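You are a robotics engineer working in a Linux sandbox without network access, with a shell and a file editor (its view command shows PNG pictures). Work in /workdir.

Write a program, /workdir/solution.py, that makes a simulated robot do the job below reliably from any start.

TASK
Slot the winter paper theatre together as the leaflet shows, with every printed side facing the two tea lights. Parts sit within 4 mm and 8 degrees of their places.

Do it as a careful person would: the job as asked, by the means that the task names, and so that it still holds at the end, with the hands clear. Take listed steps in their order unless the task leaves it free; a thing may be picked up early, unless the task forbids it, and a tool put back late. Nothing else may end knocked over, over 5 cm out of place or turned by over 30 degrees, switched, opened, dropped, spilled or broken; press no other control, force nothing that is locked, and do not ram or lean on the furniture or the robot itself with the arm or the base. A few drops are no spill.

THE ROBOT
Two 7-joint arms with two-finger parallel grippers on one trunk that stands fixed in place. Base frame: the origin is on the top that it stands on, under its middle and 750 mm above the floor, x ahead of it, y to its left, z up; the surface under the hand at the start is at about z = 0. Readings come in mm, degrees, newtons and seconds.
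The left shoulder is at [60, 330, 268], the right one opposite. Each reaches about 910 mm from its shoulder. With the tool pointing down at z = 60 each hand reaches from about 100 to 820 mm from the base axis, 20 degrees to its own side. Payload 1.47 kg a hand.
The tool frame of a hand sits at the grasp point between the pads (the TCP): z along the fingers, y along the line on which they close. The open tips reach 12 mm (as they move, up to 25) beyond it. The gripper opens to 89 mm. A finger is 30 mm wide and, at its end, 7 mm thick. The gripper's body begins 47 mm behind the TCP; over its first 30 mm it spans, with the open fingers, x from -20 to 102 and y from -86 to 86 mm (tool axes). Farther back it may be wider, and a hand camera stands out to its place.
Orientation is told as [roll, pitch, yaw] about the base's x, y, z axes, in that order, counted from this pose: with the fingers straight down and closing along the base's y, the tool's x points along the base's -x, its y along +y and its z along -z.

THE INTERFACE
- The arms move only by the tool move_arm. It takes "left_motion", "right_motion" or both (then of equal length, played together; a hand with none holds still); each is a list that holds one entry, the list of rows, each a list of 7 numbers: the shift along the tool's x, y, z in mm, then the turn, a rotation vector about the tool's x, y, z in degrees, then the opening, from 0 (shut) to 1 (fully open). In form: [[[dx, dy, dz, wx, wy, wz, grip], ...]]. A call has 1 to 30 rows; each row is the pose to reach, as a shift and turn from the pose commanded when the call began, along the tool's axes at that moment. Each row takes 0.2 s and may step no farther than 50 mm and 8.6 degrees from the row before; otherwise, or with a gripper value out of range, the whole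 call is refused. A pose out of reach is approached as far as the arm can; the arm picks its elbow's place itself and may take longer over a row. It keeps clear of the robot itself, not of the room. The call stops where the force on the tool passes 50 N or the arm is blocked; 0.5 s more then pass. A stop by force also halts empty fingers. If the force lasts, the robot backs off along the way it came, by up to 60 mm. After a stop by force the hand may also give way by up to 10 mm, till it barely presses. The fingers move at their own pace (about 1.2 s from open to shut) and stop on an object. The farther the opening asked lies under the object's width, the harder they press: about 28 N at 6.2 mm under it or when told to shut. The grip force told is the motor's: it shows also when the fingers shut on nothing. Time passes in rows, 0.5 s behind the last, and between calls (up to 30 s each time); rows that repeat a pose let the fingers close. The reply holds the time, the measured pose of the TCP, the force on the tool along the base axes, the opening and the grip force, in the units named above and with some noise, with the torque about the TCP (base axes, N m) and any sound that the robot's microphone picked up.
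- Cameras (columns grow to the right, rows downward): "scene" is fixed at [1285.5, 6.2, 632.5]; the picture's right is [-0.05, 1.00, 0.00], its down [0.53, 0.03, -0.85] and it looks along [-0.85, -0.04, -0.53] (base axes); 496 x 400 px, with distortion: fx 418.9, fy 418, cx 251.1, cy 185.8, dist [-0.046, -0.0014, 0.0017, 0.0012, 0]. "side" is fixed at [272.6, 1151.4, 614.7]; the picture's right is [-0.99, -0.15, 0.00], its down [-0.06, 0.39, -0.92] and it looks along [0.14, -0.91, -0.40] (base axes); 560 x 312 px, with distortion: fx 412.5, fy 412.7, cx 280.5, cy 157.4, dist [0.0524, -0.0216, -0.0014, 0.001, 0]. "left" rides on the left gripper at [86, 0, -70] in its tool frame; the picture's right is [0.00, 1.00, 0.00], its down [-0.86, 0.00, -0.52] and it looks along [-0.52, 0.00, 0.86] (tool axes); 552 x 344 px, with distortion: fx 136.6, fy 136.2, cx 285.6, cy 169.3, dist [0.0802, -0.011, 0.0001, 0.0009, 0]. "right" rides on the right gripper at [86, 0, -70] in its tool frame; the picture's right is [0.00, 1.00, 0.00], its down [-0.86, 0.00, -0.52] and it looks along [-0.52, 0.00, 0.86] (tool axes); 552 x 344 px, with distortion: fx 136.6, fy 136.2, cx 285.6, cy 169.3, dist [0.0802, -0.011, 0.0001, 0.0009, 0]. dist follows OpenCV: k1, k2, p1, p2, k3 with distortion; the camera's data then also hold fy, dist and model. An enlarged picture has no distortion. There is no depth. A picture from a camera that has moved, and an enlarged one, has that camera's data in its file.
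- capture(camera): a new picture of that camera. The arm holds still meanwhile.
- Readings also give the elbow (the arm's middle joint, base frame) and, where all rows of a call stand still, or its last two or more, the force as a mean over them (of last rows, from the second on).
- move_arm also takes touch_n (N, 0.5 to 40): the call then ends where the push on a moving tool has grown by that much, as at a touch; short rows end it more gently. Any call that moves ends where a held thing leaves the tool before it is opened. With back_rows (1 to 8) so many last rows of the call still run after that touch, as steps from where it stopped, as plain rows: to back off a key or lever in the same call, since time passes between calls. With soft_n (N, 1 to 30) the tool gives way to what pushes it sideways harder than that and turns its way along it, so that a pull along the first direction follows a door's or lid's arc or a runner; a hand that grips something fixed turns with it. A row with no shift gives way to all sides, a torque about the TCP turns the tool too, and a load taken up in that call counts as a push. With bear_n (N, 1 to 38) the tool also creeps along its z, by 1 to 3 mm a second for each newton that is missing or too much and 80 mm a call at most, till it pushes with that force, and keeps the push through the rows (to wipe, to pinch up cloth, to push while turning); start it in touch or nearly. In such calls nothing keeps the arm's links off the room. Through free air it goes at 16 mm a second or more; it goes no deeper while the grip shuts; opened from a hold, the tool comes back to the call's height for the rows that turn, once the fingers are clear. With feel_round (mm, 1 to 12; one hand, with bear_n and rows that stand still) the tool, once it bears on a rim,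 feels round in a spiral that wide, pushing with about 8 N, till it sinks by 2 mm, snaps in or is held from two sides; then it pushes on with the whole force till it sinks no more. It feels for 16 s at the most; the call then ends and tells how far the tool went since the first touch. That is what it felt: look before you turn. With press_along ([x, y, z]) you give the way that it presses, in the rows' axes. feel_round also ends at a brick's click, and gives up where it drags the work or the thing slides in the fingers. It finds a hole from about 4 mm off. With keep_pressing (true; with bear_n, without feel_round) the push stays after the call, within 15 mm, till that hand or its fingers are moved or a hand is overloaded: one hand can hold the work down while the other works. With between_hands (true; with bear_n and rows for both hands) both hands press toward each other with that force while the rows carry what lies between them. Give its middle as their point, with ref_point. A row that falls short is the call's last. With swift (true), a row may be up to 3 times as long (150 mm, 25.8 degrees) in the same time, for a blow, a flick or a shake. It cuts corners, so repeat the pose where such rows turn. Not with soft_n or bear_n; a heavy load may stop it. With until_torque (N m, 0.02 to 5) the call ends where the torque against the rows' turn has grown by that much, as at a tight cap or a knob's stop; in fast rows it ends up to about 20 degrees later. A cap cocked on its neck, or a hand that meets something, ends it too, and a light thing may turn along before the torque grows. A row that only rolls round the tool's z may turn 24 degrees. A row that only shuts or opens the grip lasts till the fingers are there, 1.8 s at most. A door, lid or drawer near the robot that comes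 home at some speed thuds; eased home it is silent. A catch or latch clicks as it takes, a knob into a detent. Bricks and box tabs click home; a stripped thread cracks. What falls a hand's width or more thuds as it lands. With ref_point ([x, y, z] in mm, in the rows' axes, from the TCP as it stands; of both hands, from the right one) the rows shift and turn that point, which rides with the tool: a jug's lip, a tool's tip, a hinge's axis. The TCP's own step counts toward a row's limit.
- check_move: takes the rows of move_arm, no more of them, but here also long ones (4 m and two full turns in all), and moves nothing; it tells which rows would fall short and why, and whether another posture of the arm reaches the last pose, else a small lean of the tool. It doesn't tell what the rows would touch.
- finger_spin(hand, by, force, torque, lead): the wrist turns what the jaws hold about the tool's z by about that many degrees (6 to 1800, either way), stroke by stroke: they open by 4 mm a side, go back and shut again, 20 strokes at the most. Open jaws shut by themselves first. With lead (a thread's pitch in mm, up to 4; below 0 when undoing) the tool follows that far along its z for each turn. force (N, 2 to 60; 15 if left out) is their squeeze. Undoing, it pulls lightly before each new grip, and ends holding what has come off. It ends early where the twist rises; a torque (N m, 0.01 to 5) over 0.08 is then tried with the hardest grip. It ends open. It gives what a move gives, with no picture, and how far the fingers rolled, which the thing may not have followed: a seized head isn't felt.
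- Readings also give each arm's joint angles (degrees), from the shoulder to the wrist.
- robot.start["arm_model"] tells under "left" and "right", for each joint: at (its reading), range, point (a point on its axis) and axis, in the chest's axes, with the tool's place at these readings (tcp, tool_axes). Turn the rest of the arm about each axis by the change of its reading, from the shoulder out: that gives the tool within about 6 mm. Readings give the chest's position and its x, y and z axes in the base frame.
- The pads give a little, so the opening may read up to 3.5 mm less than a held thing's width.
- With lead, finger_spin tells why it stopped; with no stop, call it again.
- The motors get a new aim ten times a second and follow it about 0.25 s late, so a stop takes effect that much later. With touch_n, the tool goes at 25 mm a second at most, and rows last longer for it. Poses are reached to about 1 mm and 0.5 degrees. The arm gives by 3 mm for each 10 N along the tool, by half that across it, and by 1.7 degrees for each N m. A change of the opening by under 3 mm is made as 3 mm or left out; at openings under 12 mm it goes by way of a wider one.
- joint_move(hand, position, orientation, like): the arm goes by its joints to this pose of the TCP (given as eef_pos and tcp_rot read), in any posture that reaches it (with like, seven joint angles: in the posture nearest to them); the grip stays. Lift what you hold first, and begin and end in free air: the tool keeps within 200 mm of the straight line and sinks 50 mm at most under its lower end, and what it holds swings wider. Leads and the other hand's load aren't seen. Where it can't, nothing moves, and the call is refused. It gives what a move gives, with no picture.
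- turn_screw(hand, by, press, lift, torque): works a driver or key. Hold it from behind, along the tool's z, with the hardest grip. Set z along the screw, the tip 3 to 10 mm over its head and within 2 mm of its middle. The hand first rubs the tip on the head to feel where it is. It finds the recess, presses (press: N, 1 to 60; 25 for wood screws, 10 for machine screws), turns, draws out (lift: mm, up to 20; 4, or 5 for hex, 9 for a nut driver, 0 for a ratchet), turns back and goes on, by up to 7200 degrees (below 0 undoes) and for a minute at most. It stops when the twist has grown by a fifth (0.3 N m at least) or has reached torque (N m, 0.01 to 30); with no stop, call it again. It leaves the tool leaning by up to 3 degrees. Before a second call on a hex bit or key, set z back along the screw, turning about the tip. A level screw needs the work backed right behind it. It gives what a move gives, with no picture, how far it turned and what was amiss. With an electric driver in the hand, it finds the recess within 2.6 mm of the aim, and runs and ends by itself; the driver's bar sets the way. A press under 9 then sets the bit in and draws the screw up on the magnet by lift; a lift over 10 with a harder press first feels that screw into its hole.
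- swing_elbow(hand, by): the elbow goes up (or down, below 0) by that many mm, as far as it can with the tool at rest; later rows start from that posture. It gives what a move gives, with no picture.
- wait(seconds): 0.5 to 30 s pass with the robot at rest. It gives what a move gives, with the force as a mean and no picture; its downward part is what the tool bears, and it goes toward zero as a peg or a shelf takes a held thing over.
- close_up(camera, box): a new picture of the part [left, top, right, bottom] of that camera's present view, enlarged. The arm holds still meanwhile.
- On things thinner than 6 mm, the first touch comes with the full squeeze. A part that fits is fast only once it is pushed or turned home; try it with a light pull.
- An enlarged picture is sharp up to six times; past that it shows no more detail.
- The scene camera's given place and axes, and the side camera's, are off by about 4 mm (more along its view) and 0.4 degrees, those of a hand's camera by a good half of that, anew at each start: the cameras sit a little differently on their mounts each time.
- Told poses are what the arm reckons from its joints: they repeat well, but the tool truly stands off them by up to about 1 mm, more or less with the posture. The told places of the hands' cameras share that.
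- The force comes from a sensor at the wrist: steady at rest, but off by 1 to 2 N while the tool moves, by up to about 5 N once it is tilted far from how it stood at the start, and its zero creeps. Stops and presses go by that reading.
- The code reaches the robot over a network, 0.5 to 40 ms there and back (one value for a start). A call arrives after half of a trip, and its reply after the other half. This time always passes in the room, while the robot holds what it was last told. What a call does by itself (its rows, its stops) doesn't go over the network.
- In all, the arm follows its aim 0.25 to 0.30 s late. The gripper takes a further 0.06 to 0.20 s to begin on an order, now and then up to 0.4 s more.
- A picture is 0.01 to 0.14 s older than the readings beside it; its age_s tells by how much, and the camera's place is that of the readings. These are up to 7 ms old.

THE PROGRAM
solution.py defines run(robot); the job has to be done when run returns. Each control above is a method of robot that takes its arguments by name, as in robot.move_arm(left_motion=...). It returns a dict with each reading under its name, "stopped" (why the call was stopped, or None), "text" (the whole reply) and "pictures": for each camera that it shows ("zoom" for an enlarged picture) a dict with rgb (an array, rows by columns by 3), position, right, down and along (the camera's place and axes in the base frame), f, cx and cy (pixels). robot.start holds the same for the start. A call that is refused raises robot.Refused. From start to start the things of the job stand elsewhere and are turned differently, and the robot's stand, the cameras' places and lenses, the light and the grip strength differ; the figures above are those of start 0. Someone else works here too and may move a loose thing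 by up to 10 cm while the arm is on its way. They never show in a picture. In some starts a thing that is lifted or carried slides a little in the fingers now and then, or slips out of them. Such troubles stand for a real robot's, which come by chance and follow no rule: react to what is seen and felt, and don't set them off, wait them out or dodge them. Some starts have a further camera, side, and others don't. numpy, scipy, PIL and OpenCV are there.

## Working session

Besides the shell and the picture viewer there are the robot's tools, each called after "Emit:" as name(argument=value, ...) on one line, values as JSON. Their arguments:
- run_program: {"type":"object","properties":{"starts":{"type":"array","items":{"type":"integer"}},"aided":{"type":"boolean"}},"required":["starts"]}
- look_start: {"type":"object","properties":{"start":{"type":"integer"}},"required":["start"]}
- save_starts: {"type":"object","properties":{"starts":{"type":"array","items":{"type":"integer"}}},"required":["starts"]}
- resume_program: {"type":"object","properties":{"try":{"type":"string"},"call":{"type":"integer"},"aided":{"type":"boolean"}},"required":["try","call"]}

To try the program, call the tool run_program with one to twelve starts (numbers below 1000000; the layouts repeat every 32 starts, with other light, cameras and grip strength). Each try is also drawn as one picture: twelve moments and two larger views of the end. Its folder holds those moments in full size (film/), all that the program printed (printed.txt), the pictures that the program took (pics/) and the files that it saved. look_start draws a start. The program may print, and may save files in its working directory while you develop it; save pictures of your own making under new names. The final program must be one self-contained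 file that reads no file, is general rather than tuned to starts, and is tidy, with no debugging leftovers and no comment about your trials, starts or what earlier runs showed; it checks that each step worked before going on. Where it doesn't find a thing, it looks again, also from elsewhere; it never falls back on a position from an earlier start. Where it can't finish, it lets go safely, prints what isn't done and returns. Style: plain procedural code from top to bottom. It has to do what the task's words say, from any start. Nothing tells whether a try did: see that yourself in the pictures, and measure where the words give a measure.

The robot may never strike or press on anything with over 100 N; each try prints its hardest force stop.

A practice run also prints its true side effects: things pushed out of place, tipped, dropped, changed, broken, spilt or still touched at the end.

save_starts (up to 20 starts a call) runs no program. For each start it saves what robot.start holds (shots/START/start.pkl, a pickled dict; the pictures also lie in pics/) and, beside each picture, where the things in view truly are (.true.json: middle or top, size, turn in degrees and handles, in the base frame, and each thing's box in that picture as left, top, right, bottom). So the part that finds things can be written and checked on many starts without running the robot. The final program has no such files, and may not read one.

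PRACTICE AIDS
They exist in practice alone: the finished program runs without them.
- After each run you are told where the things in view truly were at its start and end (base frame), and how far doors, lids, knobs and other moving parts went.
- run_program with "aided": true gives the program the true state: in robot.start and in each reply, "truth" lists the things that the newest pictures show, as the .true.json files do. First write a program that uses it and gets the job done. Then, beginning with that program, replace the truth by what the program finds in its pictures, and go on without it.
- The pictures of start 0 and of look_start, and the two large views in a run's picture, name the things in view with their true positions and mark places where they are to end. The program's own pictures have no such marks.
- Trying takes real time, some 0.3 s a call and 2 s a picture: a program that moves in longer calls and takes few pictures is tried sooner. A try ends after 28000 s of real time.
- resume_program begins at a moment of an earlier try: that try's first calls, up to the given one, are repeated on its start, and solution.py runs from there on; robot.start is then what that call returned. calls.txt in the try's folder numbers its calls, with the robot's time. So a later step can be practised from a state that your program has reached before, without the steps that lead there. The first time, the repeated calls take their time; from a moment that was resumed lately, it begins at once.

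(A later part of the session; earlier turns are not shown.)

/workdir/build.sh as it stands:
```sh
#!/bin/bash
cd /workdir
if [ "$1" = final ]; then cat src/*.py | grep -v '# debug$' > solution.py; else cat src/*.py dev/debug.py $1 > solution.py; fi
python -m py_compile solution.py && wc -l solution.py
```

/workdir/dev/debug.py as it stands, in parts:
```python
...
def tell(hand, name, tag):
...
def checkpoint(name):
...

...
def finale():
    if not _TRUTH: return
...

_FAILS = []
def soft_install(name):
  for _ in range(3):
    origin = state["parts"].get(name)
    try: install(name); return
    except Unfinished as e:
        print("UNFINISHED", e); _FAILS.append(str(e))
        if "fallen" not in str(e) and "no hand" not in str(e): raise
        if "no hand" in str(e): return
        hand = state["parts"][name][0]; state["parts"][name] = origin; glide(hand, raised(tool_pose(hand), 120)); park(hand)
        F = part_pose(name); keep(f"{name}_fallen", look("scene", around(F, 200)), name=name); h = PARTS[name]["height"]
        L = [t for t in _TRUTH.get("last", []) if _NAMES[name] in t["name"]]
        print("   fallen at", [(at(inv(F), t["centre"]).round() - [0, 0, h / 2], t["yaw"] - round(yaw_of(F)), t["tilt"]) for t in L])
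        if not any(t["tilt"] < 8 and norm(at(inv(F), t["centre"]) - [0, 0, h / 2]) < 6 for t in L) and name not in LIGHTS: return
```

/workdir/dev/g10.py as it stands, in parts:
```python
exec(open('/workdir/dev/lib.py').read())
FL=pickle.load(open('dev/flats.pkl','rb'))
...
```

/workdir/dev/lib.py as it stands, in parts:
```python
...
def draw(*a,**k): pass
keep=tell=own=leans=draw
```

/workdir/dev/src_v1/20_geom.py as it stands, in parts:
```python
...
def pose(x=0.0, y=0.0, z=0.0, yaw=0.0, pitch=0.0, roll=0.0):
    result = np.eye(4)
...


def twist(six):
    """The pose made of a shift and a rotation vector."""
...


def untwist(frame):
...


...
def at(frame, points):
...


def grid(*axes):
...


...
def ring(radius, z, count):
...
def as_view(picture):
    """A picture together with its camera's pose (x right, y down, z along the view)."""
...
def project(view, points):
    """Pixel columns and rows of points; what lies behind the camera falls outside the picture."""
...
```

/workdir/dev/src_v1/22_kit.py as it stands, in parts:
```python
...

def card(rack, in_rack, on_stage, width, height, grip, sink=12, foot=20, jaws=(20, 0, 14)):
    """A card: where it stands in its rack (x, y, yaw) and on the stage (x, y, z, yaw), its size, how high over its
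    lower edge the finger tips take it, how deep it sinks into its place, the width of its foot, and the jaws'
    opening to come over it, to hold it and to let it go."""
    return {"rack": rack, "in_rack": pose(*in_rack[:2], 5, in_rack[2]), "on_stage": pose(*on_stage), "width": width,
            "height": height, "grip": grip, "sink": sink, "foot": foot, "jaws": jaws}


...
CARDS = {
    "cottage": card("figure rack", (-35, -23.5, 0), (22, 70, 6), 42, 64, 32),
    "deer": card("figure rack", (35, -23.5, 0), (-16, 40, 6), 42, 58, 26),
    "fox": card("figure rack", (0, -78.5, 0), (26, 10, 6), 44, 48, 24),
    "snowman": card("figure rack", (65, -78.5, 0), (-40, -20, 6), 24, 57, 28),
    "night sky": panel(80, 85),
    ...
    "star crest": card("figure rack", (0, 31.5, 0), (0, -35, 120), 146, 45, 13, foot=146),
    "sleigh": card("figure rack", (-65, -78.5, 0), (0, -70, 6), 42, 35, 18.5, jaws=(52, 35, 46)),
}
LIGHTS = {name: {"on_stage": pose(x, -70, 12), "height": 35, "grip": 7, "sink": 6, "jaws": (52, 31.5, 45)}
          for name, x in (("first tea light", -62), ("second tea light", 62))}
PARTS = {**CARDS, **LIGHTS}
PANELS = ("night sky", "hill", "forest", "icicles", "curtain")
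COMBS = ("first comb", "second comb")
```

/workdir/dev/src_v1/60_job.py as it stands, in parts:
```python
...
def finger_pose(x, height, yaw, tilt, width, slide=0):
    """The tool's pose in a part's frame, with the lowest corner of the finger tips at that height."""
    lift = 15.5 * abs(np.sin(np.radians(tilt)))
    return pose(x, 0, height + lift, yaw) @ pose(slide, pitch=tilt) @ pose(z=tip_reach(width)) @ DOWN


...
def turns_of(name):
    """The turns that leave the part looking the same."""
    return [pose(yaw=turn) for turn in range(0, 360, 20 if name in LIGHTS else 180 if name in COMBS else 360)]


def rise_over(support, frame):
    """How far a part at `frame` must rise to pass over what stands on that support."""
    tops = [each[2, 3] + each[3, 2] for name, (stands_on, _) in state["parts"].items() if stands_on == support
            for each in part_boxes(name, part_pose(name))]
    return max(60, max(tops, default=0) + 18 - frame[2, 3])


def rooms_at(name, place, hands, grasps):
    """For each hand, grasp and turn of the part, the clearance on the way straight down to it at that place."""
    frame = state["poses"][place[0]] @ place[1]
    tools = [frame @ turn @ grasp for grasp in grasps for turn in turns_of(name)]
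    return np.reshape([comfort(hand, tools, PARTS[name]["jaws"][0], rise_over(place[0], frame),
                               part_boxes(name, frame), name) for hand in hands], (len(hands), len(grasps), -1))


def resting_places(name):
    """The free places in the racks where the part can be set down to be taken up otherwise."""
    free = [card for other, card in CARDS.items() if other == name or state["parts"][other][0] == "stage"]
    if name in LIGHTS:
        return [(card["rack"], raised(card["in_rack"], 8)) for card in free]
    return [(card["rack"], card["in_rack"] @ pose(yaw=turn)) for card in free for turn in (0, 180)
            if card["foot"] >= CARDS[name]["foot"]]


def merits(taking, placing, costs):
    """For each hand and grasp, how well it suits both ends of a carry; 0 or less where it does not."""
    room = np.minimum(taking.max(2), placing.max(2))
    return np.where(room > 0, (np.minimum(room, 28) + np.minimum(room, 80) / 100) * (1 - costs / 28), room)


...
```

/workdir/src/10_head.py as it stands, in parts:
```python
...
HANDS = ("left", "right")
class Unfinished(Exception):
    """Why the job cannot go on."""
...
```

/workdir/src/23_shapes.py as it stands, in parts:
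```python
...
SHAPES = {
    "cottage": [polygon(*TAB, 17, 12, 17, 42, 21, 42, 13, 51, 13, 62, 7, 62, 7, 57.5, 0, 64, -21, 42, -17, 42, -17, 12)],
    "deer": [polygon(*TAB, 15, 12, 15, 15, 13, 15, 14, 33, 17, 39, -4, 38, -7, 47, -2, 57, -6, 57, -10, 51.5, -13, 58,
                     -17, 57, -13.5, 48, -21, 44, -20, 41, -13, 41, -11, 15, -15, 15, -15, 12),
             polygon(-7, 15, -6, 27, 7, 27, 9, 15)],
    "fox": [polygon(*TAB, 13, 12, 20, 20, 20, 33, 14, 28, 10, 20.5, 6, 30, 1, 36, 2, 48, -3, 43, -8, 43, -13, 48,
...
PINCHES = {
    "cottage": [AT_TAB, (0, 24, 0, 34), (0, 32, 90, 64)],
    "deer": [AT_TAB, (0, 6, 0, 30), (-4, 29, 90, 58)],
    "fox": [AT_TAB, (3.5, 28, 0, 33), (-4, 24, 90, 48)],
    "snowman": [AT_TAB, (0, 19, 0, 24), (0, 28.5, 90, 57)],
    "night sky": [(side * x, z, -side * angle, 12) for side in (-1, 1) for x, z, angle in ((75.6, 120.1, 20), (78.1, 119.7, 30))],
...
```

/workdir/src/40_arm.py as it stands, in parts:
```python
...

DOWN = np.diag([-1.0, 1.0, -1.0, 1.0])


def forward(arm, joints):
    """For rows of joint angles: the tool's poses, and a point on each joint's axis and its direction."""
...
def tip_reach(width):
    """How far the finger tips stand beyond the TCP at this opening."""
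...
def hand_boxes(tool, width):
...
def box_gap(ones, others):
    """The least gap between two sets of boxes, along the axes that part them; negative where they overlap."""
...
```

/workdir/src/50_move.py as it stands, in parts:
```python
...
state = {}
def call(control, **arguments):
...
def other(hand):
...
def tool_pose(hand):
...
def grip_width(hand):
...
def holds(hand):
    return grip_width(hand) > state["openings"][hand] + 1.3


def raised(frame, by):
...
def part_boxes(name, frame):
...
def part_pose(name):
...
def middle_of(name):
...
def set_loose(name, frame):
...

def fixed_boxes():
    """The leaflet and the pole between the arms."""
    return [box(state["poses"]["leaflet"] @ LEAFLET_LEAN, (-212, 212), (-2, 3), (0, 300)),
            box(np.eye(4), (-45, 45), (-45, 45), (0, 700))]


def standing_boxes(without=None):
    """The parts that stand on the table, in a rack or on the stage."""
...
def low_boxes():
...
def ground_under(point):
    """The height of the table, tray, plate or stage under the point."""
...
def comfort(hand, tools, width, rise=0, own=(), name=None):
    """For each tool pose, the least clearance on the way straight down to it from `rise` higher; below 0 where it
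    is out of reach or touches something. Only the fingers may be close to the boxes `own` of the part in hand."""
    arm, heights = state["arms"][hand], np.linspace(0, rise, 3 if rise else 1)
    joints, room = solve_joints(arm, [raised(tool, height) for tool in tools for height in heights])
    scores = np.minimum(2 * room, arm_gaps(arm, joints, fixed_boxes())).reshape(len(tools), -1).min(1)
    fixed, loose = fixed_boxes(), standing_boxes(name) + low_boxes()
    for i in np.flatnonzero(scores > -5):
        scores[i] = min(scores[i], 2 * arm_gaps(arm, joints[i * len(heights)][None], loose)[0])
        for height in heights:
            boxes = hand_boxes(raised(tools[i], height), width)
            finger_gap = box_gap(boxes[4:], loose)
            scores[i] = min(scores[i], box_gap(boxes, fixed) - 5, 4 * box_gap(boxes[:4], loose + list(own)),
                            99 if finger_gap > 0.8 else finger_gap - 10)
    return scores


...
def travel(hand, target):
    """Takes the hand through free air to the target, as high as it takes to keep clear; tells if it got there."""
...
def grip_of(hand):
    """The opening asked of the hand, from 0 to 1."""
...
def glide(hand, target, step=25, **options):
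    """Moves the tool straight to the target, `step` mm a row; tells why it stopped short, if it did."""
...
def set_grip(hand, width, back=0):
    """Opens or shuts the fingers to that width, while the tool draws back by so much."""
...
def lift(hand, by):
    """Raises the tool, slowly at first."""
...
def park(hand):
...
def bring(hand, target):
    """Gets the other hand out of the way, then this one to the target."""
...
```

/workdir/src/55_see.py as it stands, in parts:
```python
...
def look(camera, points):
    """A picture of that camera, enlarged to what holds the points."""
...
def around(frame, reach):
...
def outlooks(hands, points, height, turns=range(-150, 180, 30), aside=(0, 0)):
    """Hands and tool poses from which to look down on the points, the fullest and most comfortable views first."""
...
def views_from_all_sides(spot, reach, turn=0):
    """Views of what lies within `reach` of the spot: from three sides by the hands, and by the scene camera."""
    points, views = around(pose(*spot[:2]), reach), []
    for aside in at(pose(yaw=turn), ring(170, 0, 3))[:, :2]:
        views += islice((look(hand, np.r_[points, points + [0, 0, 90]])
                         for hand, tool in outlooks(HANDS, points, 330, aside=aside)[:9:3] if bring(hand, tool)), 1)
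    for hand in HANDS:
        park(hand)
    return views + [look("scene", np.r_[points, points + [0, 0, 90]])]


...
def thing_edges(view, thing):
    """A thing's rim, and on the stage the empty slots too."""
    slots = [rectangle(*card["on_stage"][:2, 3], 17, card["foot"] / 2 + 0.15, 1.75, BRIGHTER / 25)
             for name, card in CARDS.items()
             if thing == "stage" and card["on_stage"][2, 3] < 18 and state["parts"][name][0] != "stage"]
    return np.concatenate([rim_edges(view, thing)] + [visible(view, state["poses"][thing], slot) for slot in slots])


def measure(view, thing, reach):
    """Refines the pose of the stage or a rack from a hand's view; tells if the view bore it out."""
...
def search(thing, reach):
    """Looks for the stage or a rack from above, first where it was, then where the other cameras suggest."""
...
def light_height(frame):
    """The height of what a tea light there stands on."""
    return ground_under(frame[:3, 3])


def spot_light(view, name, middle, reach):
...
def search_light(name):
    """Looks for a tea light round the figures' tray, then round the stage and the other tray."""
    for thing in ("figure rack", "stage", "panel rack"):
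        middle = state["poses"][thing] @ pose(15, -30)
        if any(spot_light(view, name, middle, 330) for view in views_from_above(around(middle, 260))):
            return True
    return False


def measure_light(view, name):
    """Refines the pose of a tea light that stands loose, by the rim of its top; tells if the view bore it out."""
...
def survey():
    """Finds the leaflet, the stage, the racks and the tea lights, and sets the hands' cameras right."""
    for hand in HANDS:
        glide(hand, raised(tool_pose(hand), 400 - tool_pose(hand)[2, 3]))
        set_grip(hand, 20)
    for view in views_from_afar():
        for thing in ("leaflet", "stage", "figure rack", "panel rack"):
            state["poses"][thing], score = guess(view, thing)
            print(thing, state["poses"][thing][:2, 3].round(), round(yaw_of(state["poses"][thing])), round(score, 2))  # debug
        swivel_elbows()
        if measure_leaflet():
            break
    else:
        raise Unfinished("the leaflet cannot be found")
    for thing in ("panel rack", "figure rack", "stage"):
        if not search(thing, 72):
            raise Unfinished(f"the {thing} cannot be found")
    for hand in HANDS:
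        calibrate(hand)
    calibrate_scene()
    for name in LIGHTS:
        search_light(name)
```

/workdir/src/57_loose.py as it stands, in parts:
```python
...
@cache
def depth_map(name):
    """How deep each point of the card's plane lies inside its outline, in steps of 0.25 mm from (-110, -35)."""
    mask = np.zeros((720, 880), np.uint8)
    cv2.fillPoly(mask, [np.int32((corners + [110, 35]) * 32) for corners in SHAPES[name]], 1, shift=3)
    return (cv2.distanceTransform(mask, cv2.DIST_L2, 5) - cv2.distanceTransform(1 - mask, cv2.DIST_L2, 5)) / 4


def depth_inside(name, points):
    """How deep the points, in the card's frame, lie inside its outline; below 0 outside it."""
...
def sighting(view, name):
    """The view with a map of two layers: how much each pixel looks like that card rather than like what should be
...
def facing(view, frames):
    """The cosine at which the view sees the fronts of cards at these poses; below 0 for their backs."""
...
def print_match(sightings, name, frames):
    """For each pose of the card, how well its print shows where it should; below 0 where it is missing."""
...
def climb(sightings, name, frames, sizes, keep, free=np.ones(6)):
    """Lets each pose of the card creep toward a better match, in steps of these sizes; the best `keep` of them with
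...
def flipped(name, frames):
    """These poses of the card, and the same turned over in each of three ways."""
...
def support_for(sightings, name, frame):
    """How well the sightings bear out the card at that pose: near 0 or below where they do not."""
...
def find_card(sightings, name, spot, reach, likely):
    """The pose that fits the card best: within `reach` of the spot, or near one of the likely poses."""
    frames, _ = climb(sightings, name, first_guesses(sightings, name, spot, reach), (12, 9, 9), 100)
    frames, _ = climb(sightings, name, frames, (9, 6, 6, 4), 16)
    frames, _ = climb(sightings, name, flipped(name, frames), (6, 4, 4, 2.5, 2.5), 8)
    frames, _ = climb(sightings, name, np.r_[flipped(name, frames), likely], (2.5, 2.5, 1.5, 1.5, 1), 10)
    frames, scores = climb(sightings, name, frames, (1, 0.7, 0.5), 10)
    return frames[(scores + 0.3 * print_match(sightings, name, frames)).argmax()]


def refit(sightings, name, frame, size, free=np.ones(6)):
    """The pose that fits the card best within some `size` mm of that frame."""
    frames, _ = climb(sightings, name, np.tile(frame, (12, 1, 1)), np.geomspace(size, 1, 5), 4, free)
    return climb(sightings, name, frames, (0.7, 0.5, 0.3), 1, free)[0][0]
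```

```bash
cd /workdir && git init -q 2>/dev/null; rm src/60_job.py && cat > src/60_plan.py <<'EOF'


# ---------------------------------------------------------------- choosing how to hold a part

def finger_pose(x, height, yaw, tilt, width, slide=0):
    """The tool's pose in a part's frame, with the lowest corner of the finger tips at that height."""
    corner = 15.5 * abs(np.sin(np.radians(tilt)))
    return pose(x, 0, height + corner, yaw) @ pose(slide, pitch=tilt) @ pose(z=tip_reach(width)) @ DOWN


def lean_of(grasp):
    """The angle by which the tool leans from the part's upright."""
    return np.degrees(np.arccos(np.clip(-grasp[2, 2], -1, 1)))


def usual_grasps(name):
    """The ways to hold a part that stands, as the tool's poses in the part's frame, and a cost for each. The sleigh
    and the tea lights belong so close to the curtain that the hand leans away from it, with the jaws along it."""
    grip = PARTS[name]["grip"]
    if name in LIGHTS:
        ways = [(finger_pose(0, grip, 90, tilt, 37, slide), abs(tilt + 20) / 5)
                for tilt, slide in ((-15, -6), (-20, -4), (-28, 0), (-36, 3), (-45, 5))]
    elif name == "sleigh":
        along_its_ends = pose(1, 0, 25, pitch=-10) @ pose(z=-25)
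        ways = [(along_its_ends @ finger_pose(0, grip, 90, tilt, 39, slide), abs(tilt + 20) / 3)
                for tilt, slide in ((-15, -4), (-20, 0), (-26, 2), (-34, 4))]
    else:
        ways = [(finger_pose(x, grip, yaw, tilt, 3), abs(tilt) / 3 + abs(x) / 8)
                for yaw in ([0] if name in COMBS else [0, 180]) for x in (span(25, 25) if name in PANELS else [0])
                for tilt in (span(14, 7) if name in COMBS else span(30, 10))]
    return np.array([grasp for grasp, _ in ways]), np.array([cost for _, cost in ways])


def face_grasps(name):
    """The ways to take a card by its faces from any side, and a cost for each that grows as the hold gets poorer."""
    ways, heights = [], np.arange(100, -100, -1)
    for angle, x in grid([-15, 15, *range(-150, 210, 30)], span(75, 15)):
        frame = pose(z=CARDS[name]["height"] / 2, pitch=angle) @ pose(x)
        covered = (depth_inside(name, at(frame, grid(span(15, 1), [0], heights))) > 0).reshape(31, -1).sum(0)
        first = (covered > 0).argmax()
        for depth in (14, 22, 32):
            area = covered[:first + depth].sum()
            ways += [(frame @ finger_pose(0, heights[first] - depth, yaw, 0, 3), abs(x) / 12 + max(0, 350 - area) / 40)
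                     for yaw in (0, 180) if area > 100]
    return np.array([grasp for grasp, _ in ways]), np.array([cost for _, cost in ways])


def turns_of(name):
    """The turns that leave the part looking the same."""
    return [pose(yaw=turn) for turn in range(0, 360, 20 if name in LIGHTS else 180 if name in COMBS else 360)]


def rise_over(support, frame):
    """How far a part at `frame` must rise to pass over what stands on that support."""
    tops = [each[2, 3] + each[3, 2] for name, (stands_on, _) in state["parts"].items() if stands_on == support
            for each in part_boxes(name, part_pose(name))]
    return max(70, max(tops, default=0) + 30 - frame[2, 3])


def rooms_at(name, place, hands, grasps):
    """For each hand, grasp and turn of the part, the clearance on the way straight down to it at that place."""
    frame = state["poses"][place[0]] @ place[1]
    tools = [frame @ turn @ grasp for grasp in grasps for turn in turns_of(name)]
    return np.reshape([comfort(hand, tools, PARTS[name]["jaws"][0], rise_over(place[0], frame),
                               part_boxes(name, frame), name) for hand in hands], (len(hands), len(grasps), -1))


def resting_places(name):
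    """The free places in the racks where the part can be set down to be taken up otherwise."""
    free = [card for each, card in CARDS.items() if each == name or state["parts"][each][0] == "stage"]
    if name in LIGHTS:
        return [(card["rack"], raised(card["in_rack"], 8)) for card in free]
    return [(card["rack"], card["in_rack"] @ pose(yaw=turn)) for card in free for turn in (0, 180)
            if card["foot"] >= CARDS[name]["foot"]]


def merits(taking, placing, costs):
    """For each hand and grasp, how well it suits both ends of a carry; 0 or less where it does not."""
    room = np.minimum(taking.max(2), placing.max(2))
    merit = np.where(room > 0, (np.minimum(room, 28) + np.minimum(room, 80) / 100) * (1 - costs / 28), room)
    return np.where(costs < 22, merit, -99)


def best_carry(name, hands, grasps, costs, taking, to_stage=True):
    """Where to carry the part next, and the merit of each hand and grasp for that. It is the part's place on the
    stage or, where no one grasp serves both for `taking` it and for placing it, a resting place."""
    goal, (usual, usual_costs) = ("stage", PARTS[name]["on_stage"]), usual_grasps(name)
    best = goal, merits(taking, rooms_at(name, goal, hands, grasps), costs) - 99 * (not to_stage)
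    if best[1].max() < 7 and merits(taking, taking, costs).max() > 0:
        placing = rooms_at(name, goal, HANDS, usual)
        for rest in resting_places(name):
            legs = merits(taking, rooms_at(name, rest, hands, grasps), costs) / 2
            if legs.max() > max(best[1].max(), 0) and best[1].max() < 10:
                legs = np.minimum(legs, merits(rooms_at(name, rest, HANDS, usual), placing, usual_costs).max() / 2)
                best = (rest, legs) if legs.max() > max(best[1].max(), 0) else best
    return best


def plan(name):
    """How to take up a part that stands: the merit, the hand, and the grasp with the part turned to suit it."""
    grasps, costs = usual_grasps(name)
    taking = rooms_at(name, state["parts"][name], HANDS, grasps)
    _, table = best_carry(name, HANDS, grasps, costs, taking)
    hand, grasp = np.unravel_index(table.argmax(), table.shape)
    return table.max(), HANDS[hand], grasps[grasp], turns_of(name)[taking[hand, grasp].argmax()]
EOF
cat > src/62_handle.py <<'EOF'


# ---------------------------------------------------------------- taking a part and setting it down

def still_there(hand, thing, reach):
    """Measures the thing afresh from where the hand is; tells if it is within `reach` of where it was."""
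    if thing in LIGHTS:
        return measure_light(look(hand, around(state["poses"][thing], 36)), thing)
    middle = state["poses"][thing] @ pose(40 * (thing == "panel rack"))
    return measure(look(hand, around(middle, 150)), thing, reach)


def approach(hand, support, local, rise, near):
    """Brings the tool to `near` above its pose `local` on the support, by way of `rise` above it. Where the support
    does not show as it was, the hand goes up again and looks for it. Tells if the tool is there."""
    def target(height):
        return raised(state["poses"][support] @ local, height)

    for found_again in (False, True):
        before = state["poses"][support]
        if not bring(hand, target(rise)):
            raise Unfinished(f"the way to the {support} is not clear")
        if still_there(hand, support, 8) or found_again:
            stopped = glide(hand, target(near + 10), 5, touch_n=6)
            if not stopped and (still_there(hand, support, 6) or found_again):
                glide(hand, target(near), 2.5, touch_n=4)
                return True
            lift(hand, (target(rise) - tool_pose(hand))[2, 3])
            if stopped:
                return False
        if not (search_light(support) if support in LIGHTS else search(support, 120)):
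            raise Unfinished(f"the {support} cannot be found")
        if norm((state["poses"][support] - before)[:2, 3]) > 5:
            return False
    return False


def note_held(name, hand, grasp):
    """Notes the part as held in that grasp, but for how far the tool stands off it along the pads."""
    miss = untwist(inv(tool_pose(hand)) @ part_pose(name) @ grasp)
    state["parts"][name] = (hand, twist(miss * ALONG_PADS) @ inv(grasp))


def take(name):
    """Takes the part up from where it stands. One that is not there has to be looked for."""
    merit, hand, grasp, turn = plan(name)
    print(name, hand, "merit", round(merit), "grasp", untwist(grasp @ DOWN).round())  # debug
    if merit <= -3:
        raise Unfinished(f"no hand reaches both the {name} and its place")
    part, (support, local) = PARTS[name], state["parts"][name]
    state["parts"][name] = support, local @ turn
    rise = rise_over(support, part_pose(name))
    set_grip(hand, part["jaws"][0])
    if approach(hand, support, local @ turn @ grasp, rise, part["height"] - part["grip"] + 4):
        if not glide(hand, part_pose(name) @ grasp, 4, touch_n=6):
            set_grip(hand, part["jaws"][1])
            print("   gripped", untwist(inv(part_pose(name) @ grasp) @ tool_pose(hand)).round(1), grip_width(hand), state["reading"][hand + "_finger_force"])  # debug
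            if holds(hand):
                note_held(name, hand, grasp)
            else:
                set_grip(hand, part["jaws"][0])
        if state["parts"][name][0] != hand:
            note_lost(name)
        lift(hand, rise)
        tell(hand, name, "lifted")  # debug
    elif name in CARDS:
        note_lost(name)


def lower(hand, seat):
    """Lowers the held part to its seat, and bears lightly on it where it catches; how far short of it it stays."""
    if glide(hand, raised(seat, -1.5), 1, touch_n=3.5) and (tool_pose(hand) - seat)[2, 3] > 1.5:
        call("move_arm", **{hand + "_motion": [[[0, 0, 0, 0, 0, 0, grip_of(hand)]] * 14]}, bear_n=4,
             press_along=(-tool_pose(hand)[2, :3]).tolist())
        print("   bore")  # debug
    print("   lowered", untwist(inv(seat) @ tool_pose(hand)).round(1), "short", round((tool_pose(hand) - seat)[2, 3], 1), state["reading"][hand + "_wrist_force"])  # debug
    return (tool_pose(hand) - seat)[2, 3]


def trial_shifts(name, support):
    """The shifts (x, y) from its place at which a part is tried, one after the other. The panels lean back in the
    play of their slots, so the first comb takes them there."""
    if support == "stage" and name == COMBS[0]:
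        return (0, 5), (2, 5), (-2, 5)
    if support == "stage" and PARTS[name]["on_stage"][2, 3] > 100:
        return (0, 0), (0, 3), (0, -3), (2, 0), (-2, 0), (0, 5), (0, -5)
    return (0, 0), (0, 1.8), (0, -1.8), (2.5, 0), (-2.5, 0)


def put(name, support, local, shifts, allowed):
    """Sets the held part into that place, and lets go if it sinks to within `allowed` of its seat; tells if so."""
    (hand, held), above = state["parts"][name], PARTS[name]["sink"] + 5
    rise = rise_over(support, state["poses"][support] @ local)
    rooms = rooms_at(name, (support, local), [hand], [inv(held)])[0, 0]
    local = local @ turns_of(name)[rooms.argmax()]
    if rooms.max() <= -3 or not approach(hand, support, pose(*shifts[0]) @ local @ inv(held), rise, above):
        return False
    tell(hand, name, "near")  # debug
    for shift in shifts:
        seat = state["poses"][support] @ pose(*shift) @ local @ inv(held)
        if shift != shifts[0]:
            glide(hand, raised(seat, above), 2.5, touch_n=4)
        if lower(hand, seat) < allowed:
            break
        tell(hand, name, "stuck")  # debug
        lift(hand, max(above - (tool_pose(hand) - seat)[2, 3], 3))
    else:
        lift(hand, rise - above)
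        return False
    backward = state["poses"][support][:3, 1]
    if local[2, 3] > 100 and shift[1]:
        glide(hand, pose(*backward * -shift[1]) @ tool_pose(hand), 1)
    state["parts"][name] = (support, local)
    set_grip(hand, grip_width(hand) + 11)
    if support == "stage" and name in PANELS:
        glide(hand, pose(*backward * 10) @ tool_pose(hand), 1)
    lift(hand, rise)
    tell(hand, name, "placed"); leans()  # debug
    if not in_place(hand, name):
        note_lost(name)
    return True


def in_place(hand, name):
    """Whether the part shows where it has been put."""
    if name in LIGHTS:
        state["poses"][name] = part_pose(name)
        return still_there(hand, name, 0) and norm((state["poses"][name] - part_pose(name))[:2, 3]) < 3
    sightings = [sighting(look(camera, surroundings(name)), name) for camera in (hand, "scene")]
    print("   in place", name, [round(support_for([each], name, part_pose(name)), 2) for each in sightings])  # debug
    return True


def lean_back(name):
    """Tips a standing panel to the back of its slot's play."""
    _, hand, grasp, _ = plan(name)
    rise = rise_over("stage", part_pose(name))
    set_grip(hand, 22)
    if approach(hand, "stage", state["parts"][name][1] @ raised(grasp, 10), rise, 14):
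        if not glide(hand, raised(part_pose(name) @ grasp, 10), 2, touch_n=4):
            set_grip(hand, 14)
            glide(hand, pose(*state["poses"]["stage"][:3, 1] * 10.5) @ tool_pose(hand), 1)
        lift(hand, rise - 10)
EOF
cat > src/64_recover.py <<'EOF'


# ---------------------------------------------------------------- a card that has slid in the fingers or fallen

def meet(name, poses):
    """Brings the held card and the other hand together in free air, that hand at one of these poses in the card's
    frame, the tools leaning toward each other; tells which pose it is, or None."""
    hand, held = state["parts"][name]
    places = grid((380, 480), (-200, -80, 80, 200), (210, 290), (-25, 0, 25), (0, -25), (-20, 0, 20))
    costs = (places[:, 2] / 12 + norm(places[:, 3:], axis=1) / 10
             - np.minimum(norm(places[:, :2] - state["poses"]["stage"][:2, 3], axis=1), 260) / 12)
    for number, far in enumerate(poses):
        ways = {hand: held[2, :3], other(hand): far[:3, 2]}
        half = np.arccos(np.clip(ways[hand] @ far[:3, 2], -1, 1)) / 2
        turn, _ = Rotation.align_vectors([[0, side * np.sin(half), -np.cos(half)] for side in (-1, 1)],
                                         [ways[each] for each in HANDS])
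        centred = twist([0, 0, 0, *turn.as_rotvec(degrees=True)]) @ pose(z=-CARDS[name]["height"] / 2)
        frames = np.array([pose(*place) @ centred for place in places])
        rooms = np.minimum(comfort(hand, raised(frames @ inv(held), -25), grip_width(hand)),
                           comfort(other(hand), raised(frames @ far, -25), 20))
        rooms = np.minimum(rooms, [box_gap(part_boxes(name, frame), standing_boxes() + fixed_boxes()) for frame in frames])
        for best in np.argsort(costs - np.minimum(rooms, 45))[:3]:
            print("   meet", number, places[best], round(rooms[best]))  # debug
            if rooms[best] > 20 and bring(hand, frames[best] @ inv(held)) and travel(other(hand), frames[best] @ far):
                return number
    return None


def measure_held(name, may_be_over):
    """Corrects how the card lies in the fingers, as both hands' cameras show it."""
    hand, frame = state["parts"][name][0], part_pose(name)
    sightings = [sighting(look(each, surroundings(name)), name) for each in HANDS]
    free = ALONG_PADS if grip_width(hand) < 6 else np.ones(6)
    pads = tool_pose(hand) @ pose(z=15)
    frame = refit(sightings, name, [pads @ pose(pitch=swing) @ inv(pads) @ frame for swing in span(36, 4)], 9, free)
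    if may_be_over:
        frame = refit(sightings, name, flipped(name, np.array([frame, frame])), 2.5, free)
    print("   held", untwist(inv(part_pose(name)) @ frame).round(1), [round(support_for([each], name, frame), 2) for each in sightings]); show(sightings, name, frame, "held")  # debug
    if support_for(sightings, name, frame) > SURE:
        state["parts"][name] = (hand, inv(tool_pose(hand)) @ frame)


def inspect(name):
    """Has the other hand's camera look at the held card between the fingers, at its printed side if it can."""
    turn = inv(state["parts"][name][1])
    turn[:3, 3] = 0, 0, CARDS[name]["height"] / 2
    poses = [turn @ pose(roll=side) @ pose(yaw=roll) @ pose(-60, 0, -110) for side in (-90, 90) for roll in (0, 180, 90, -90)]
    set_grip(other(state["parts"][name][0]), 20)
    if meet(name, sorted(poses, key=lambda each: -round(each[1, 2]))) is not None:
        measure_held(name, True)


def hand_over(name):
    """Passes the card to the other hand: so that it can set it down, or else so that it can pass it back."""
    giver, held = state["parts"][name]
    taker, (grasps, costs) = other(giver), face_grasps(name)

    def gaps(grasps, tool, width):
        return np.array([min(box_gap(hand_boxes(grasp @ pose(z=-back), 18), hand_boxes(tool, width)) for back in (0, 40))
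                         for grasp in grasps])

    rooms = 3 * gaps(grasps, inv(held), grip_width(giver) + 6) - 6
    grasps, costs, rooms = grasps[rooms > 0], costs[rooms > 0], rooms[rooms > 0]
    leans = np.array([lean_of(grasp) for grasp in grasps])
    scores, upright = np.full(len(grasps), -99.0), leans < 35
    if upright.any():
        scores[upright] = best_carry(name, [taker], grasps[upright], (costs + leans / 3)[upright],
                                     rooms[None, upright, None])[1][0]
    if scores.max(initial=0) <= 0:
        from_above = finger_pose(0, CARDS[name]["height"] - 22, 0, 0, 3)
        scores = np.minimum(np.minimum(rooms, 3 * gaps(grasps, from_above, 9)), 40) - 3 * costs - np.abs(leans - 100) / 10
    grasps = grasps[np.argsort(-scores)[:6]]
    set_grip(taker, 18)
    number = meet(name, grasps @ pose(z=-55))
    if number is None:
        raise Unfinished(f"the {name} cannot be passed to the other hand")
    print("   hand over", giver, "to", taker, untwist(grasps[number] @ DOWN).round(), np.sort(-scores)[:6].round())  # debug
    pinched = grip_width(giver) > 6
    if pinched:
        measure_held(name, False)
    target = pose(*-tool_pose(giver)[:3, 2] * pinched) @ part_pose(name) @ grasps[number]
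    glide(taker, target @ pose(z=-55), 5)
    if not glide(taker, target, 3, touch_n=3):
        set_grip(taker, 0)
    print("   taken", grip_width(taker), state["reading"][taker + "_wrist_force"])  # debug
    if holds(taker) and not state["openings"][taker]:
        note_held(name, taker, grasps[number])
    leaving = other(state["parts"][name][0])
    set_grip(leaving, grip_width(leaving) + 11)
    glide(leaving, tool_pose(leaving) @ pose(z=-60), 8)
    inspect(name)


def settled(name, frame):
    """The card's pose, laid flat on the ground if it is nearly so."""
    middle, up = at(frame, [0, 0, CARDS[name]["height"] / 2]), frame[:3, 1] * np.sign(frame[2, 1])
    if up[2] < np.cos(np.radians(3)) or abs(middle[2] - 1.5 - ground_under(middle)) > 2:
        return frame
    level = twist([*middle[:2], ground_under(middle) + 1.5, *np.degrees(np.cross(up, [0, 0, 1]))])
    return level @ pose(*-middle) @ frame


def search_card(name):
    """Looks for a card round where it was last, wider and wider, and notes where it is; the sightings that show it."""
    spot = middle_of(name)
    places = resting_places(name) + [("stage", CARDS[name]["on_stage"] @ turn) for turn in turns_of(name)]
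    seats = np.array([state["poses"][support] @ local for support, local in places])
    for turn, reach in ((0, 130), (60, 200), (30, 320)):
        sightings = [sighting(view, name) for view in views_from_all_sides(spot, reach, turn)]
        frame = find_card(sightings, name, spot, reach, seats)
        print("   found", name, untwist(frame).round(), round(support_for(sightings, name, frame), 2), len(sightings)); show(sightings, name, frame, "found")  # debug
        if support_for(sightings, name, frame) > SURE:
            misses = np.array([untwist(inv(seat) @ frame) for seat in seats])
            seated = (norm(misses[:, :3], axis=1) < 2.5) & (norm(misses[:, 3:], axis=1) < 7)
            set_loose(name, settled(name, frame))
            if seated.any():
                state["parts"][name] = places[seated.argmax()]
            return sightings
    raise Unfinished(f"the {name} cannot be found")


def loose_grasps(name):
    """The ways to pick up a loose card: each as the grasp, the width held, the opening to come with, and a cost."""
    ways = [(grasp, 3, opening, cost + min(lean_of(grasp), 45) / 8 + (opening < 16) * 3)
            for grasp, cost in zip(*face_grasps(name)) for opening in (16, 10)]
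    for rank, (x, z, angle, width) in enumerate(PINCHES[name]):
        middle = pose(x, 0, z, pitch=-angle)
        for roll, yaw, tilt in grid((-90, 90), (-90, 90), (0, -15, 15)):
            grasp = middle @ pose(roll=roll) @ finger_pose(0, -1.5, yaw, tilt, width)
            lowest = at(grasp, grid([10 * np.sign(grasp[1, 0] * grasp[1, 2])], [1.5 - width / 2, width / 2 - 1.5], [24]))
            ways += [(grasp, width, width + spare, 8 + rank / 2 + abs(tilt) / 4 + cost)
                     for spare, cost in (((24, 0), (18, 3)) if name == "night sky" else ((10, 0), (6, 3)))
                     if not tilt or depth_inside(name, lowest).min() > 0]
    return ways


def pick_up(name, sightings, tried):
    """Picks up a loose card by its faces or, where it lies flat, by its edges, and not where it has been tried."""
    frame, options = part_pose(name), []
    ways = [way for way in loose_grasps(name) if (frame @ way[0])[2, 2] < -0.4]
    tools = np.array([frame @ grasp @ pose(z=-3 * (width > 3)) for grasp, width, _, _ in ways])
    for hand in HANDS:
        rooms = np.min([comfort(hand, tools @ pose(z=-back), [way[2] for way in ways], 80, part_boxes(name, frame), name)
                        for back in (0, 45)], 0)
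        options += [(min(room, 16) + min(room, 90) / 100 - way[3]
                     - 8 * sum(norm((way[0] - each)[:3, 3]) < 12 for each in tried), hand, way)
                    for room, way in zip(rooms, ways) if room > 0]
    if not options:
        raise Unfinished(f"the {name} lies where no hand can take it")
    merit, hand, (grasp, width, opening, _) = max(options, key=lambda option: option[0])
    print("   pick up", name, hand, round(merit), "of", len(options), untwist(grasp).round(), width, opening)  # debug
    tried.append(grasp)
    set_grip(hand, opening)
    before = frame @ grasp @ pose(z=-45)
    if bring(hand, raised(before, 80)) and not glide(hand, before, 5, touch_n=4):
        sightings = sightings + [sighting(look(hand, surroundings(name)), name)]
        set_loose(name, settled(name, refit(sightings, name, [frame] * 10, 2)))
        print("   close", untwist(inv(frame) @ part_pose(name)).round(1), round(support_for(sightings[-1:], name, part_pose(name)), 2)); show(sightings[-1:], name, part_pose(name), "close")  # debug
        target = part_pose(name) @ grasp
        glide(hand, target @ pose(z=-45), 5)
        if not glide(hand, target @ pose(z=-7), 4, touch_n=3):
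            glide(hand, target @ pose(z=5 * (width > 3)), 0.6, touch_n=2)
        print("   reached", untwist(inv(target) @ tool_pose(hand)).round(1))  # debug
        if (inv(target) @ tool_pose(hand))[2, 3] > -4:
            set_grip(hand, 0, max(tip_reach(width) - tip_reach(opening), 0))
            print("   shut", grip_width(hand))  # debug
            if holds(hand) and abs(grip_width(hand) - width) < 5:
                note_held(name, hand, grasp)
                lift(hand, 120)
                if width == 3:
                    inspect(name)
                return
        set_grip(hand, opening)
        glide(hand, target @ pose(z=-45), 5)
    lift(hand, 80)
    note_lost(name)
EOF
cat > src/66_job.py <<'EOF'


# ---------------------------------------------------------------- the job

def deliver(name):
    """Puts the held part in its place, or else where it can be taken up anew, or else into the other hand."""
    for to_stage in (True, False):
        hand, held = state["parts"][name]
        place, merit = best_carry(name, [hand], [inv(held)], np.array([lean_of(inv(held)) / 3]),
                                  np.full((1, 1, 1), 99), to_stage)
        print("   deliver", name, hand, place[0], place[1][:2, 3], merit.round())  # debug
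        if merit.max() <= -3:
            break
        shifts = trial_shifts(name, place[0])
        if put(name, *place, shifts if name in LIGHTS else shifts[:1], 3):
            return
        if name in CARDS:
            inspect(name)
        if put(name, *place, shifts, 4.5 if name in CARDS else 12):
            return
    if name in LIGHTS:
        raise Unfinished(f"the {name} cannot be set down")
    hand_over(name)


def draw_back():
    """Takes the hands out from between things, along their fingers."""
    for hand in sorted(HANDS, key=lambda each: -state["openings"][each]):
        if tool_pose(hand)[2, 3] < 340:
            glide(hand, tool_pose(hand) @ pose(z=-70), 8)


def install(name):
    """Brings the part to its place on the stage, from wherever it is or gets to."""
    tried = []
    for step in range(16):
        support = state["parts"][name][0]
        try:
            if support == "stage":
                return
            if support in HANDS:
                deliver(name)
            elif support != "nowhere":
                for each in PANELS if step and name == COMBS[0] else []:
                    lean_back(each)
                take(name)
            elif name in CARDS:
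                sightings = search_card(name)
                if state["parts"][name][0] == name:
                    pick_up(name, sightings, tried)
            elif not search_light(name):
                raise Unfinished(f"the {name} cannot be found")
        except Dropped:
            print(f"The {name} has slipped out of the fingers.")
            note_lost(name)
            draw_back()
    raise Unfinished(f"the {name} does not go into its place")


def let_go():
    """Sets down what a hand still holds, on the bare end of the figures' tray if it can get there."""
    for name, (hand, _) in list(state["parts"].items()):
        if hand in HANDS:
            try:
                spot = at(state["poses"]["figure rack"], [20, -150, tool_pose(hand)[2, 3]])
                target = pose(*(spot - tool_pose(hand)[:3, 3])) @ tool_pose(hand)
                if comfort(hand, [target], grip_width(hand))[0] > 10:
                    bring(hand, target)
                glide(hand, raised(tool_pose(hand), -tool_pose(hand)[2, 3]), 4, touch_n=3)
            except Dropped:
                pass
            note_lost(name)
            set_grip(hand, grip_width(hand) + 11)
            lift(hand, 150)


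def begin(robot):
    start = robot.start
    state.update(robot=robot, reading=start, poses={"nowhere": pose(z=-999)}, corrections={},
                 openings=dict.fromkeys(HANDS, 89),
                 parts={**{name: (card["rack"], card["in_rack"]) for name, card in CARDS.items()},
                        **dict.fromkeys(LIGHTS, ("nowhere", np.eye(4)))},
                 cameras={name: as_view(picture) for name, picture in start["pictures"].items()},
                 arms={hand: {"chest": np.array(start["chest position"], float), "swivel": 0,
                              **{key: np.array(value, float) for key, value in start["arm_model"][hand].items()}}
                       for hand in HANDS})
    for hand in HANDS:
        state["cameras"][hand]["pose"] = inv(tool_pose(hand)) @ state["cameras"][hand]["pose"]


def run(robot):
    begin(robot)
    try:
        survey()
        for name in PARTS:
            checkpoint(name)  # debug
            soft_install(name)  # debug
            continue  # debug
            install(name)
        print("The theatre is put together.")
    except (Unfinished, robot.Refused) as reason:
        left = [name for name, (support, _) in state["parts"].items() if support != "stage"]
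        print(f"Stopped: {reason}. Not in place: {', '.join(left)}.")
        let_go()
    for hand in HANDS:
        park(hand)
    finale()  # debug
EOF
python - <<'EOF'
import re
def sub(f,a,b,c=1):
    t=open(f).read(); assert a in t,(f,a); open(f,'w').write(t.replace(a,b,c))
sub('src/22_kit.py','jaws=(20, 0, 14)','jaws=(20, 0)')
sub('src/22_kit.py','opening to come over it, to hold it and to let it go.','opening to come over it and to hold it.')
sub('src/22_kit.py','jaws=(52, 35, 46)','jaws=(52, 35)')
sub('src/22_kit.py','(52, 31.5, 45)','(52, 31.5)')
sub('src/40_arm.py','DOWN = np.diag([-1.0, 1.0, -1.0, 1.0])\n','DOWN = np.diag([-1.0, 1.0, -1.0, 1.0])\n# The shifts and turns that shut jaws leave open: they centre a part between them and turn it flat to their pads.\nALONG_PADS = np.array([1, 0, 1, 0, 1, 0])\n')
sub('src/50_move.py','''def fixed_boxes():''','''def note_lost(name):
    state["parts"][name] = ("nowhere", part_pose(name))


def fixed_boxes():''')
sub('src/50_move.py','''    fixed, loose = fixed_boxes(), standing_boxes(name) + low_boxes()
''','''    fixed, loose, widths = fixed_boxes(), standing_boxes(name) + low_boxes(), np.broadcast_to(width, len(tools))
''')
sub('src/50_move.py','hand_boxes(raised(tools[i], height), width)','hand_boxes(raised(tools[i], height), widths[i])')
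sub('src/55_see.py','''    """Views of what lies within `reach` of the spot: from three sides by the hands, and by the scene camera."""
    points, views = around(pose(*spot[:2]), reach), []
    for aside in at(pose(yaw=turn), ring(170, 0, 3))[:, :2]:
        views += islice((look(hand, np.r_[points, points + [0, 0, 90]])
                         for hand, tool in outlooks(HANDS, points, 330, aside=aside)[:9:3] if bring(hand, tool)), 1)
    for hand in HANDS:
        park(hand)
    return views + [look("scene", np.r_[points, points + [0, 0, 90]])]
''','''    """Yields views of what lies within `reach` of the spot: from three sides by the hands, then by the scene camera."""
    points = around(pose(*spot[:2]), reach)
    for aside in at(pose(yaw=turn), ring(170, 0, 3))[:, :2]:
        yield from islice((look(hand, np.r_[points, points + [0, 0, 130]])
                           for hand, tool in outlooks(HANDS, points, 330, aside=aside)[:9:3] if bring(hand, tool)), 1)
    for hand in HANDS:
        park(hand)
    yield look("scene", np.r_[points, points + [0, 0, 130]])
''')
sub('src/55_see.py','''    """The height of what a tea light there stands on."""
    return ground_under(frame[:3, 3])
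''','''    """The height of what a tea light there stands on."""
    wells = np.array([state["poses"]["stage"] @ light["on_stage"] for light in LIGHTS.values()])
    return 12 if norm((wells - frame)[:, :2, 3], axis=1).min() < 4 else ground_under(frame[:3, 3])
''')
sub('src/55_see.py','''    """Looks for a tea light round the figures' tray, then round the stage and the other tray."""
    for thing in ("figure rack", "stage", "panel rack"):
        middle = state["poses"][thing] @ pose(15, -30)
        if any(''','''    """Looks for a tea light round where it was last, then round the trays and the stage."""
    for middle in [part_pose(name)] + [state["poses"][thing] for thing in ("figure rack", "stage", "panel rack")]:
        middle = pose(*middle[:2, 3])
        if any(''')
sub('src/55_see.py','''    for name in LIGHTS:
        search_light(name)
''','''    for name in LIGHTS:
        state["parts"][name] = ("nowhere", state["poses"]["figure rack"] @ pose(15, -30))
        search_light(name)
''')
sub('src/57_loose.py','''    frames, _ = climb(sightings, name, np.r_[flipped(name, frames), likely], (2.5, 2.5, 1.5, 1.5, 1), 10)
    frames, scores = climb(sightings, name, frames, (1, 0.7, 0.5), 10)
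    return frames[(scores + 0.3 * print_match(sightings, name, frames)).argmax()]


def refit(sightings, name, frame, size, free=np.ones(6)):
    """The pose that fits the card best within some `size` mm of that frame."""
    frames, _ = climb(sightings, name, np.tile(frame, (12, 1, 1)), np.geomspace(size, 1, 5), 4, free)
    return climb(sightings, name, frames, (0.7, 0.5, 0.3), 1, free)[0][0]
''','''    return refit(sightings, name, np.r_[flipped(name, frames), likely], 2.5)


def refit(sightings, name, frames, size, free=np.ones(6)):
    """The pose that fits the card best within some `size` mm of one of the frames."""
    frames, _ = climb(sightings, name, np.array(frames), np.geomspace(size, 1, 6), 10, free)
    frames, scores = climb(sightings, name, frames, (1, 0.7, 0.5, 0.3), 10, free)
    return frames[(scores + 0.3 * print_match(sightings, name, frames)).argmax()]


def surroundings(name):
    """Points round the card, for a picture that shows all of it."""
    half, height = CARDS[name]["width"] / 2 + 30, CARDS[name]["height"]
    return at(part_pose(name), grid([-half, half], [-30, 30], [-30, height + 30]))
''')
sub('src/57_loose.py','''@cache
def depth_map''','''SURE = 0.2  # the least support at which a card counts as seen


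@cache
def depth_map''')
t=open('dev/debug.py').read().replace('"grips"','"openings"')
t=t[:t.index('_FAILS = []')]+'''_FAILS = []
def soft_install(name):
    try: install(name)
    except Unfinished as e:
        print("UNFINISHED", e); _FAILS.append(str(e)); let_go()
        if state["parts"][name][0] == name or "cannot be found" in str(e) and name in str(e): return
        if "no hand" not in str(e): raise
def overlay(v, name, F, im=None, size=330):
    im = (v["rgb"] if im is None else im); c = at(F, [0, 0, CARDS[name]["height"] / 2]); u, w = [float(a[0]) for a in project(v, c[None])]
    r = (max(CARDS[name]["width"], CARDS[name]["height"]) * .62 + 15) * v["f"] / at(inv(v["pose"]), c)[2]; s = size / 2 / r
    M = np.array([[s, 0, size / 2 - u * s], [0, s, size / 2 - w * s]]); out = cv2.warpAffine(np.clip(im, 0, 255).astype(np.uint8), M, (size, size), flags=cv2.INTER_CUBIC)
    for C in SHAPES[name]:
        P = np.c_[project(v, at(F, np.insert(C, 1, 0, 1)))]; cv2.polylines(out, [np.int32((P @ M[:, :2].T + M[:, 2]) * 8)], True, (255, 0, 255) if facing(v, F[None])[0] > 0 else (0, 255, 0), 1, cv2.LINE_AA, 3)
    return out
def show(sightings, name, F, tag):
    cv2.imwrite(f"s{_CALLS[0]:04d}_{tag}_{name.replace(' ', '_')}.jpg", np.vstack([np.hstack([overlay(v, name, F, im(v)) for v in sightings]) for im in (lambda v: None, lambda v: 255 * v["map"][..., [0, 0, 0]])])[..., ::-1])
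    _pk.dump(dict(name=name, frame=F, views=[{k: (cv2.imencode(".png", x.astype(np.uint8))[1] if k == "rgb" else x.astype(np.float16) if k in ("map", "green") else x) for k, x in v.items()} for v in sightings], state={k: state[k] for k in ("poses", "parts", "openings", "corrections")}, reading={k: v for k, v in state["reading"].items() if k not in ("pictures", "truth")}, truth=_TRUTH.get("last")), open(f"s{_CALLS[0]:04d}_{tag}_{name.replace(' ', '_')}.pkl", "wb"))
_print = print; _LOG = open("log.txt", "w"); _T0 = _time.time()
def print(*a, **k):
    _print(f"{_CALLS[0]:4d}", *a, **k, file=_LOG, flush=True)
    if a and str(a[0]).startswith(("The ", "Stopped", "UNFIN", "FINALE")): _print(*a)
'''
open('dev/debug.py','w').write(t)
sub('dev/lib.py','keep=tell=own=leans=draw','keep=tell=own=leans=show=draw')
EOF
./build.sh; grep -n "def lift" -A6 src/50_move.py; df -h /workdir | tail -1
```

```text
1886 solution.py
197:def lift(hand, by):
198-    """Raises the tool, slowly at first."""
199-    top = raised(tool_pose(hand), by)
200-    glide(hand, raised(tool_pose(hand), min(by, 16)), 4)
201-    glide(hand, top)
202-
203-
/dev/vda        252G  3.9G   78G   5% /
```

```bash
cd /workdir
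cat > dev/inject.py <<'EOF'

_deliver = deliver; _DONE = set(); _SHARE = 0.6
def deliver(name):
    rng = np.random.default_rng(int(abs(state["poses"]["leaflet"][0, 3] * 7)) + len(name) * 31 + ord(name[0]) * 7 + ord(name[1]))
    if name not in _DONE and rng.random() < _SHARE:
        _DONE.add(name); hand, held = state["parts"][name]; u = rng.random()
        if u < 0.55:
            glide(hand, pose(*part_pose(name)[:3, 1] * rng.choice([-1, 1]) * rng.uniform(2, 5)) @ raised(tool_pose(hand), -rng.uniform(0.1, 0.6) * (part_pose(name)[2, 3] - 13)), touch_n=5); kind = "rack"
        else:
            goal = state["poses"]["stage"] @ PARTS[name]["on_stage"] @ inv(held); t = rng.uniform(0.2, 0.7); now = tool_pose(hand)
            bring(hand, pose(*((goal - now)[:2, 3] * t), max(0, 190 - part_pose(name)[2, 3]) * (name not in list(CARDS)[:4])) @ now @ pose(yaw=rng.uniform(-30, 30))); kind = "way"
        print("INJECT", name, kind); w = state["openings"][hand]
        set_grip(hand, grip_width(hand) + 14); set_grip(hand, w); call("wait", seconds=0.5)
    _deliver(name)
EOF
./build.sh dev/inject.py
```

```text
1900 solution.py
```

Emit:
run_program(starts=[0], aided=true)

```text
start 0: the program ran to its end; ended at 584 s after 323 calls; force stops 0; side effects: none; picture: runs/025_start0/film.png
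truly, at the start (base frame, mm): theatre stage middle [468.0, -37.0, 9.0], turned 24.0 degrees; curtain panel middle [703.0, -288.0, 61.0], turned 138.0 degrees; icicle panel middle [759.0, -227.0, 61.0], turned 138.0 degrees; forest panel middle [678.0, -316.0, 61.0], turned 138.0 degrees; hill panel middle [732.0, -257.0, 61.0], turned 138.0 degrees; night sky panel middle [651.0, -345.0, 61.0], turned 138.0 degrees; card cottage middle [257.0, 116.0, 37.0], turned 135.0 degrees; card deer middle [209.0, 164.0, 34.0], turned 135.0 degrees; card fox middle [269.0, 182.0, 29.0], turned 135.0 degrees; card snowman middle [226.0, 226.0, 34.0], turned 135.0 degrees; card sleigh middle [317.0, 134.0, 23.0], turned 135.0 degrees; notched comb middle [618.0, -207.0, 20.0], turned -132.0 degrees; battery tea light middle [360.0, 190.0, 23.0], turned 135.0 degrees; notched comb middle [591.0, -183.0, 20.0], turned -132.0 degrees; battery tea light middle [257.0, 313.0, 23.0], turned -90.0 degrees; star crest middle [194.0, 102.0, 28.0], turned 135.0 degrees
truly, at the end (base frame, mm): theatre stage middle [468.0, -37.0, 9.0], turned 24.0 degrees; curtain panel middle [703.0, -288.0, 61.0], turned 138.0 degrees; icicle panel middle [759.0, -227.0, 61.0], turned 138.0 degrees; forest panel middle [678.0, -316.0, 61.0], turned 138.0 degrees; hill panel middle [732.0, -257.0, 61.0], turned 138.0 degrees; night sky panel middle [651.0, -345.0, 61.0], turned 138.0 degrees; card cottage middle [366.0, 60.0, 2.0], turned -90.0 degrees; card deer middle [436.0, -8.0, 35.0], turned 23.0 degrees; card fox middle [491.0, -16.0, 30.0], turned 24.0 degrees; card snowman middle [310.0, 250.0, 7.0], turned -88.0 degrees; card sleigh middle [318.0, 135.0, 23.0], turned 135.0 degrees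; notched comb middle [618.0, -207.0, 20.0], turned -132.0 degrees; battery tea light middle [361.0, 191.0, 23.0], turned 135.0 degrees; notched comb middle [591.0, -183.0, 20.0], turned -132.0 degrees; battery tea light middle [257.0, 314.0, 23.0], turned -90.0 degrees; star crest middle [195.0, 102.0, 28.0], turned 135.0 degrees
The cottage has slipped out of the fingers.
UNFINISHED the cottage lies where no hand can take it
The deer has slipped out of the fingers.
The snowman has slipped out of the fingers.
UNFINISHED the snowman cannot be passed to the other hand
Stopped: the snowman cannot be passed to the other hand. Not in place: cottage, snowman, night sky, hill, forest, icicles, curtain, first comb, second comb, moon crest, star crest, sleigh, first tea light, second tea light.
FINALE t 583.7 calls 323 seen 2 worst 0.7 odd {} ['the cottage lies where no hand can take it', 'the snowman cannot be passed to the other hand']
```

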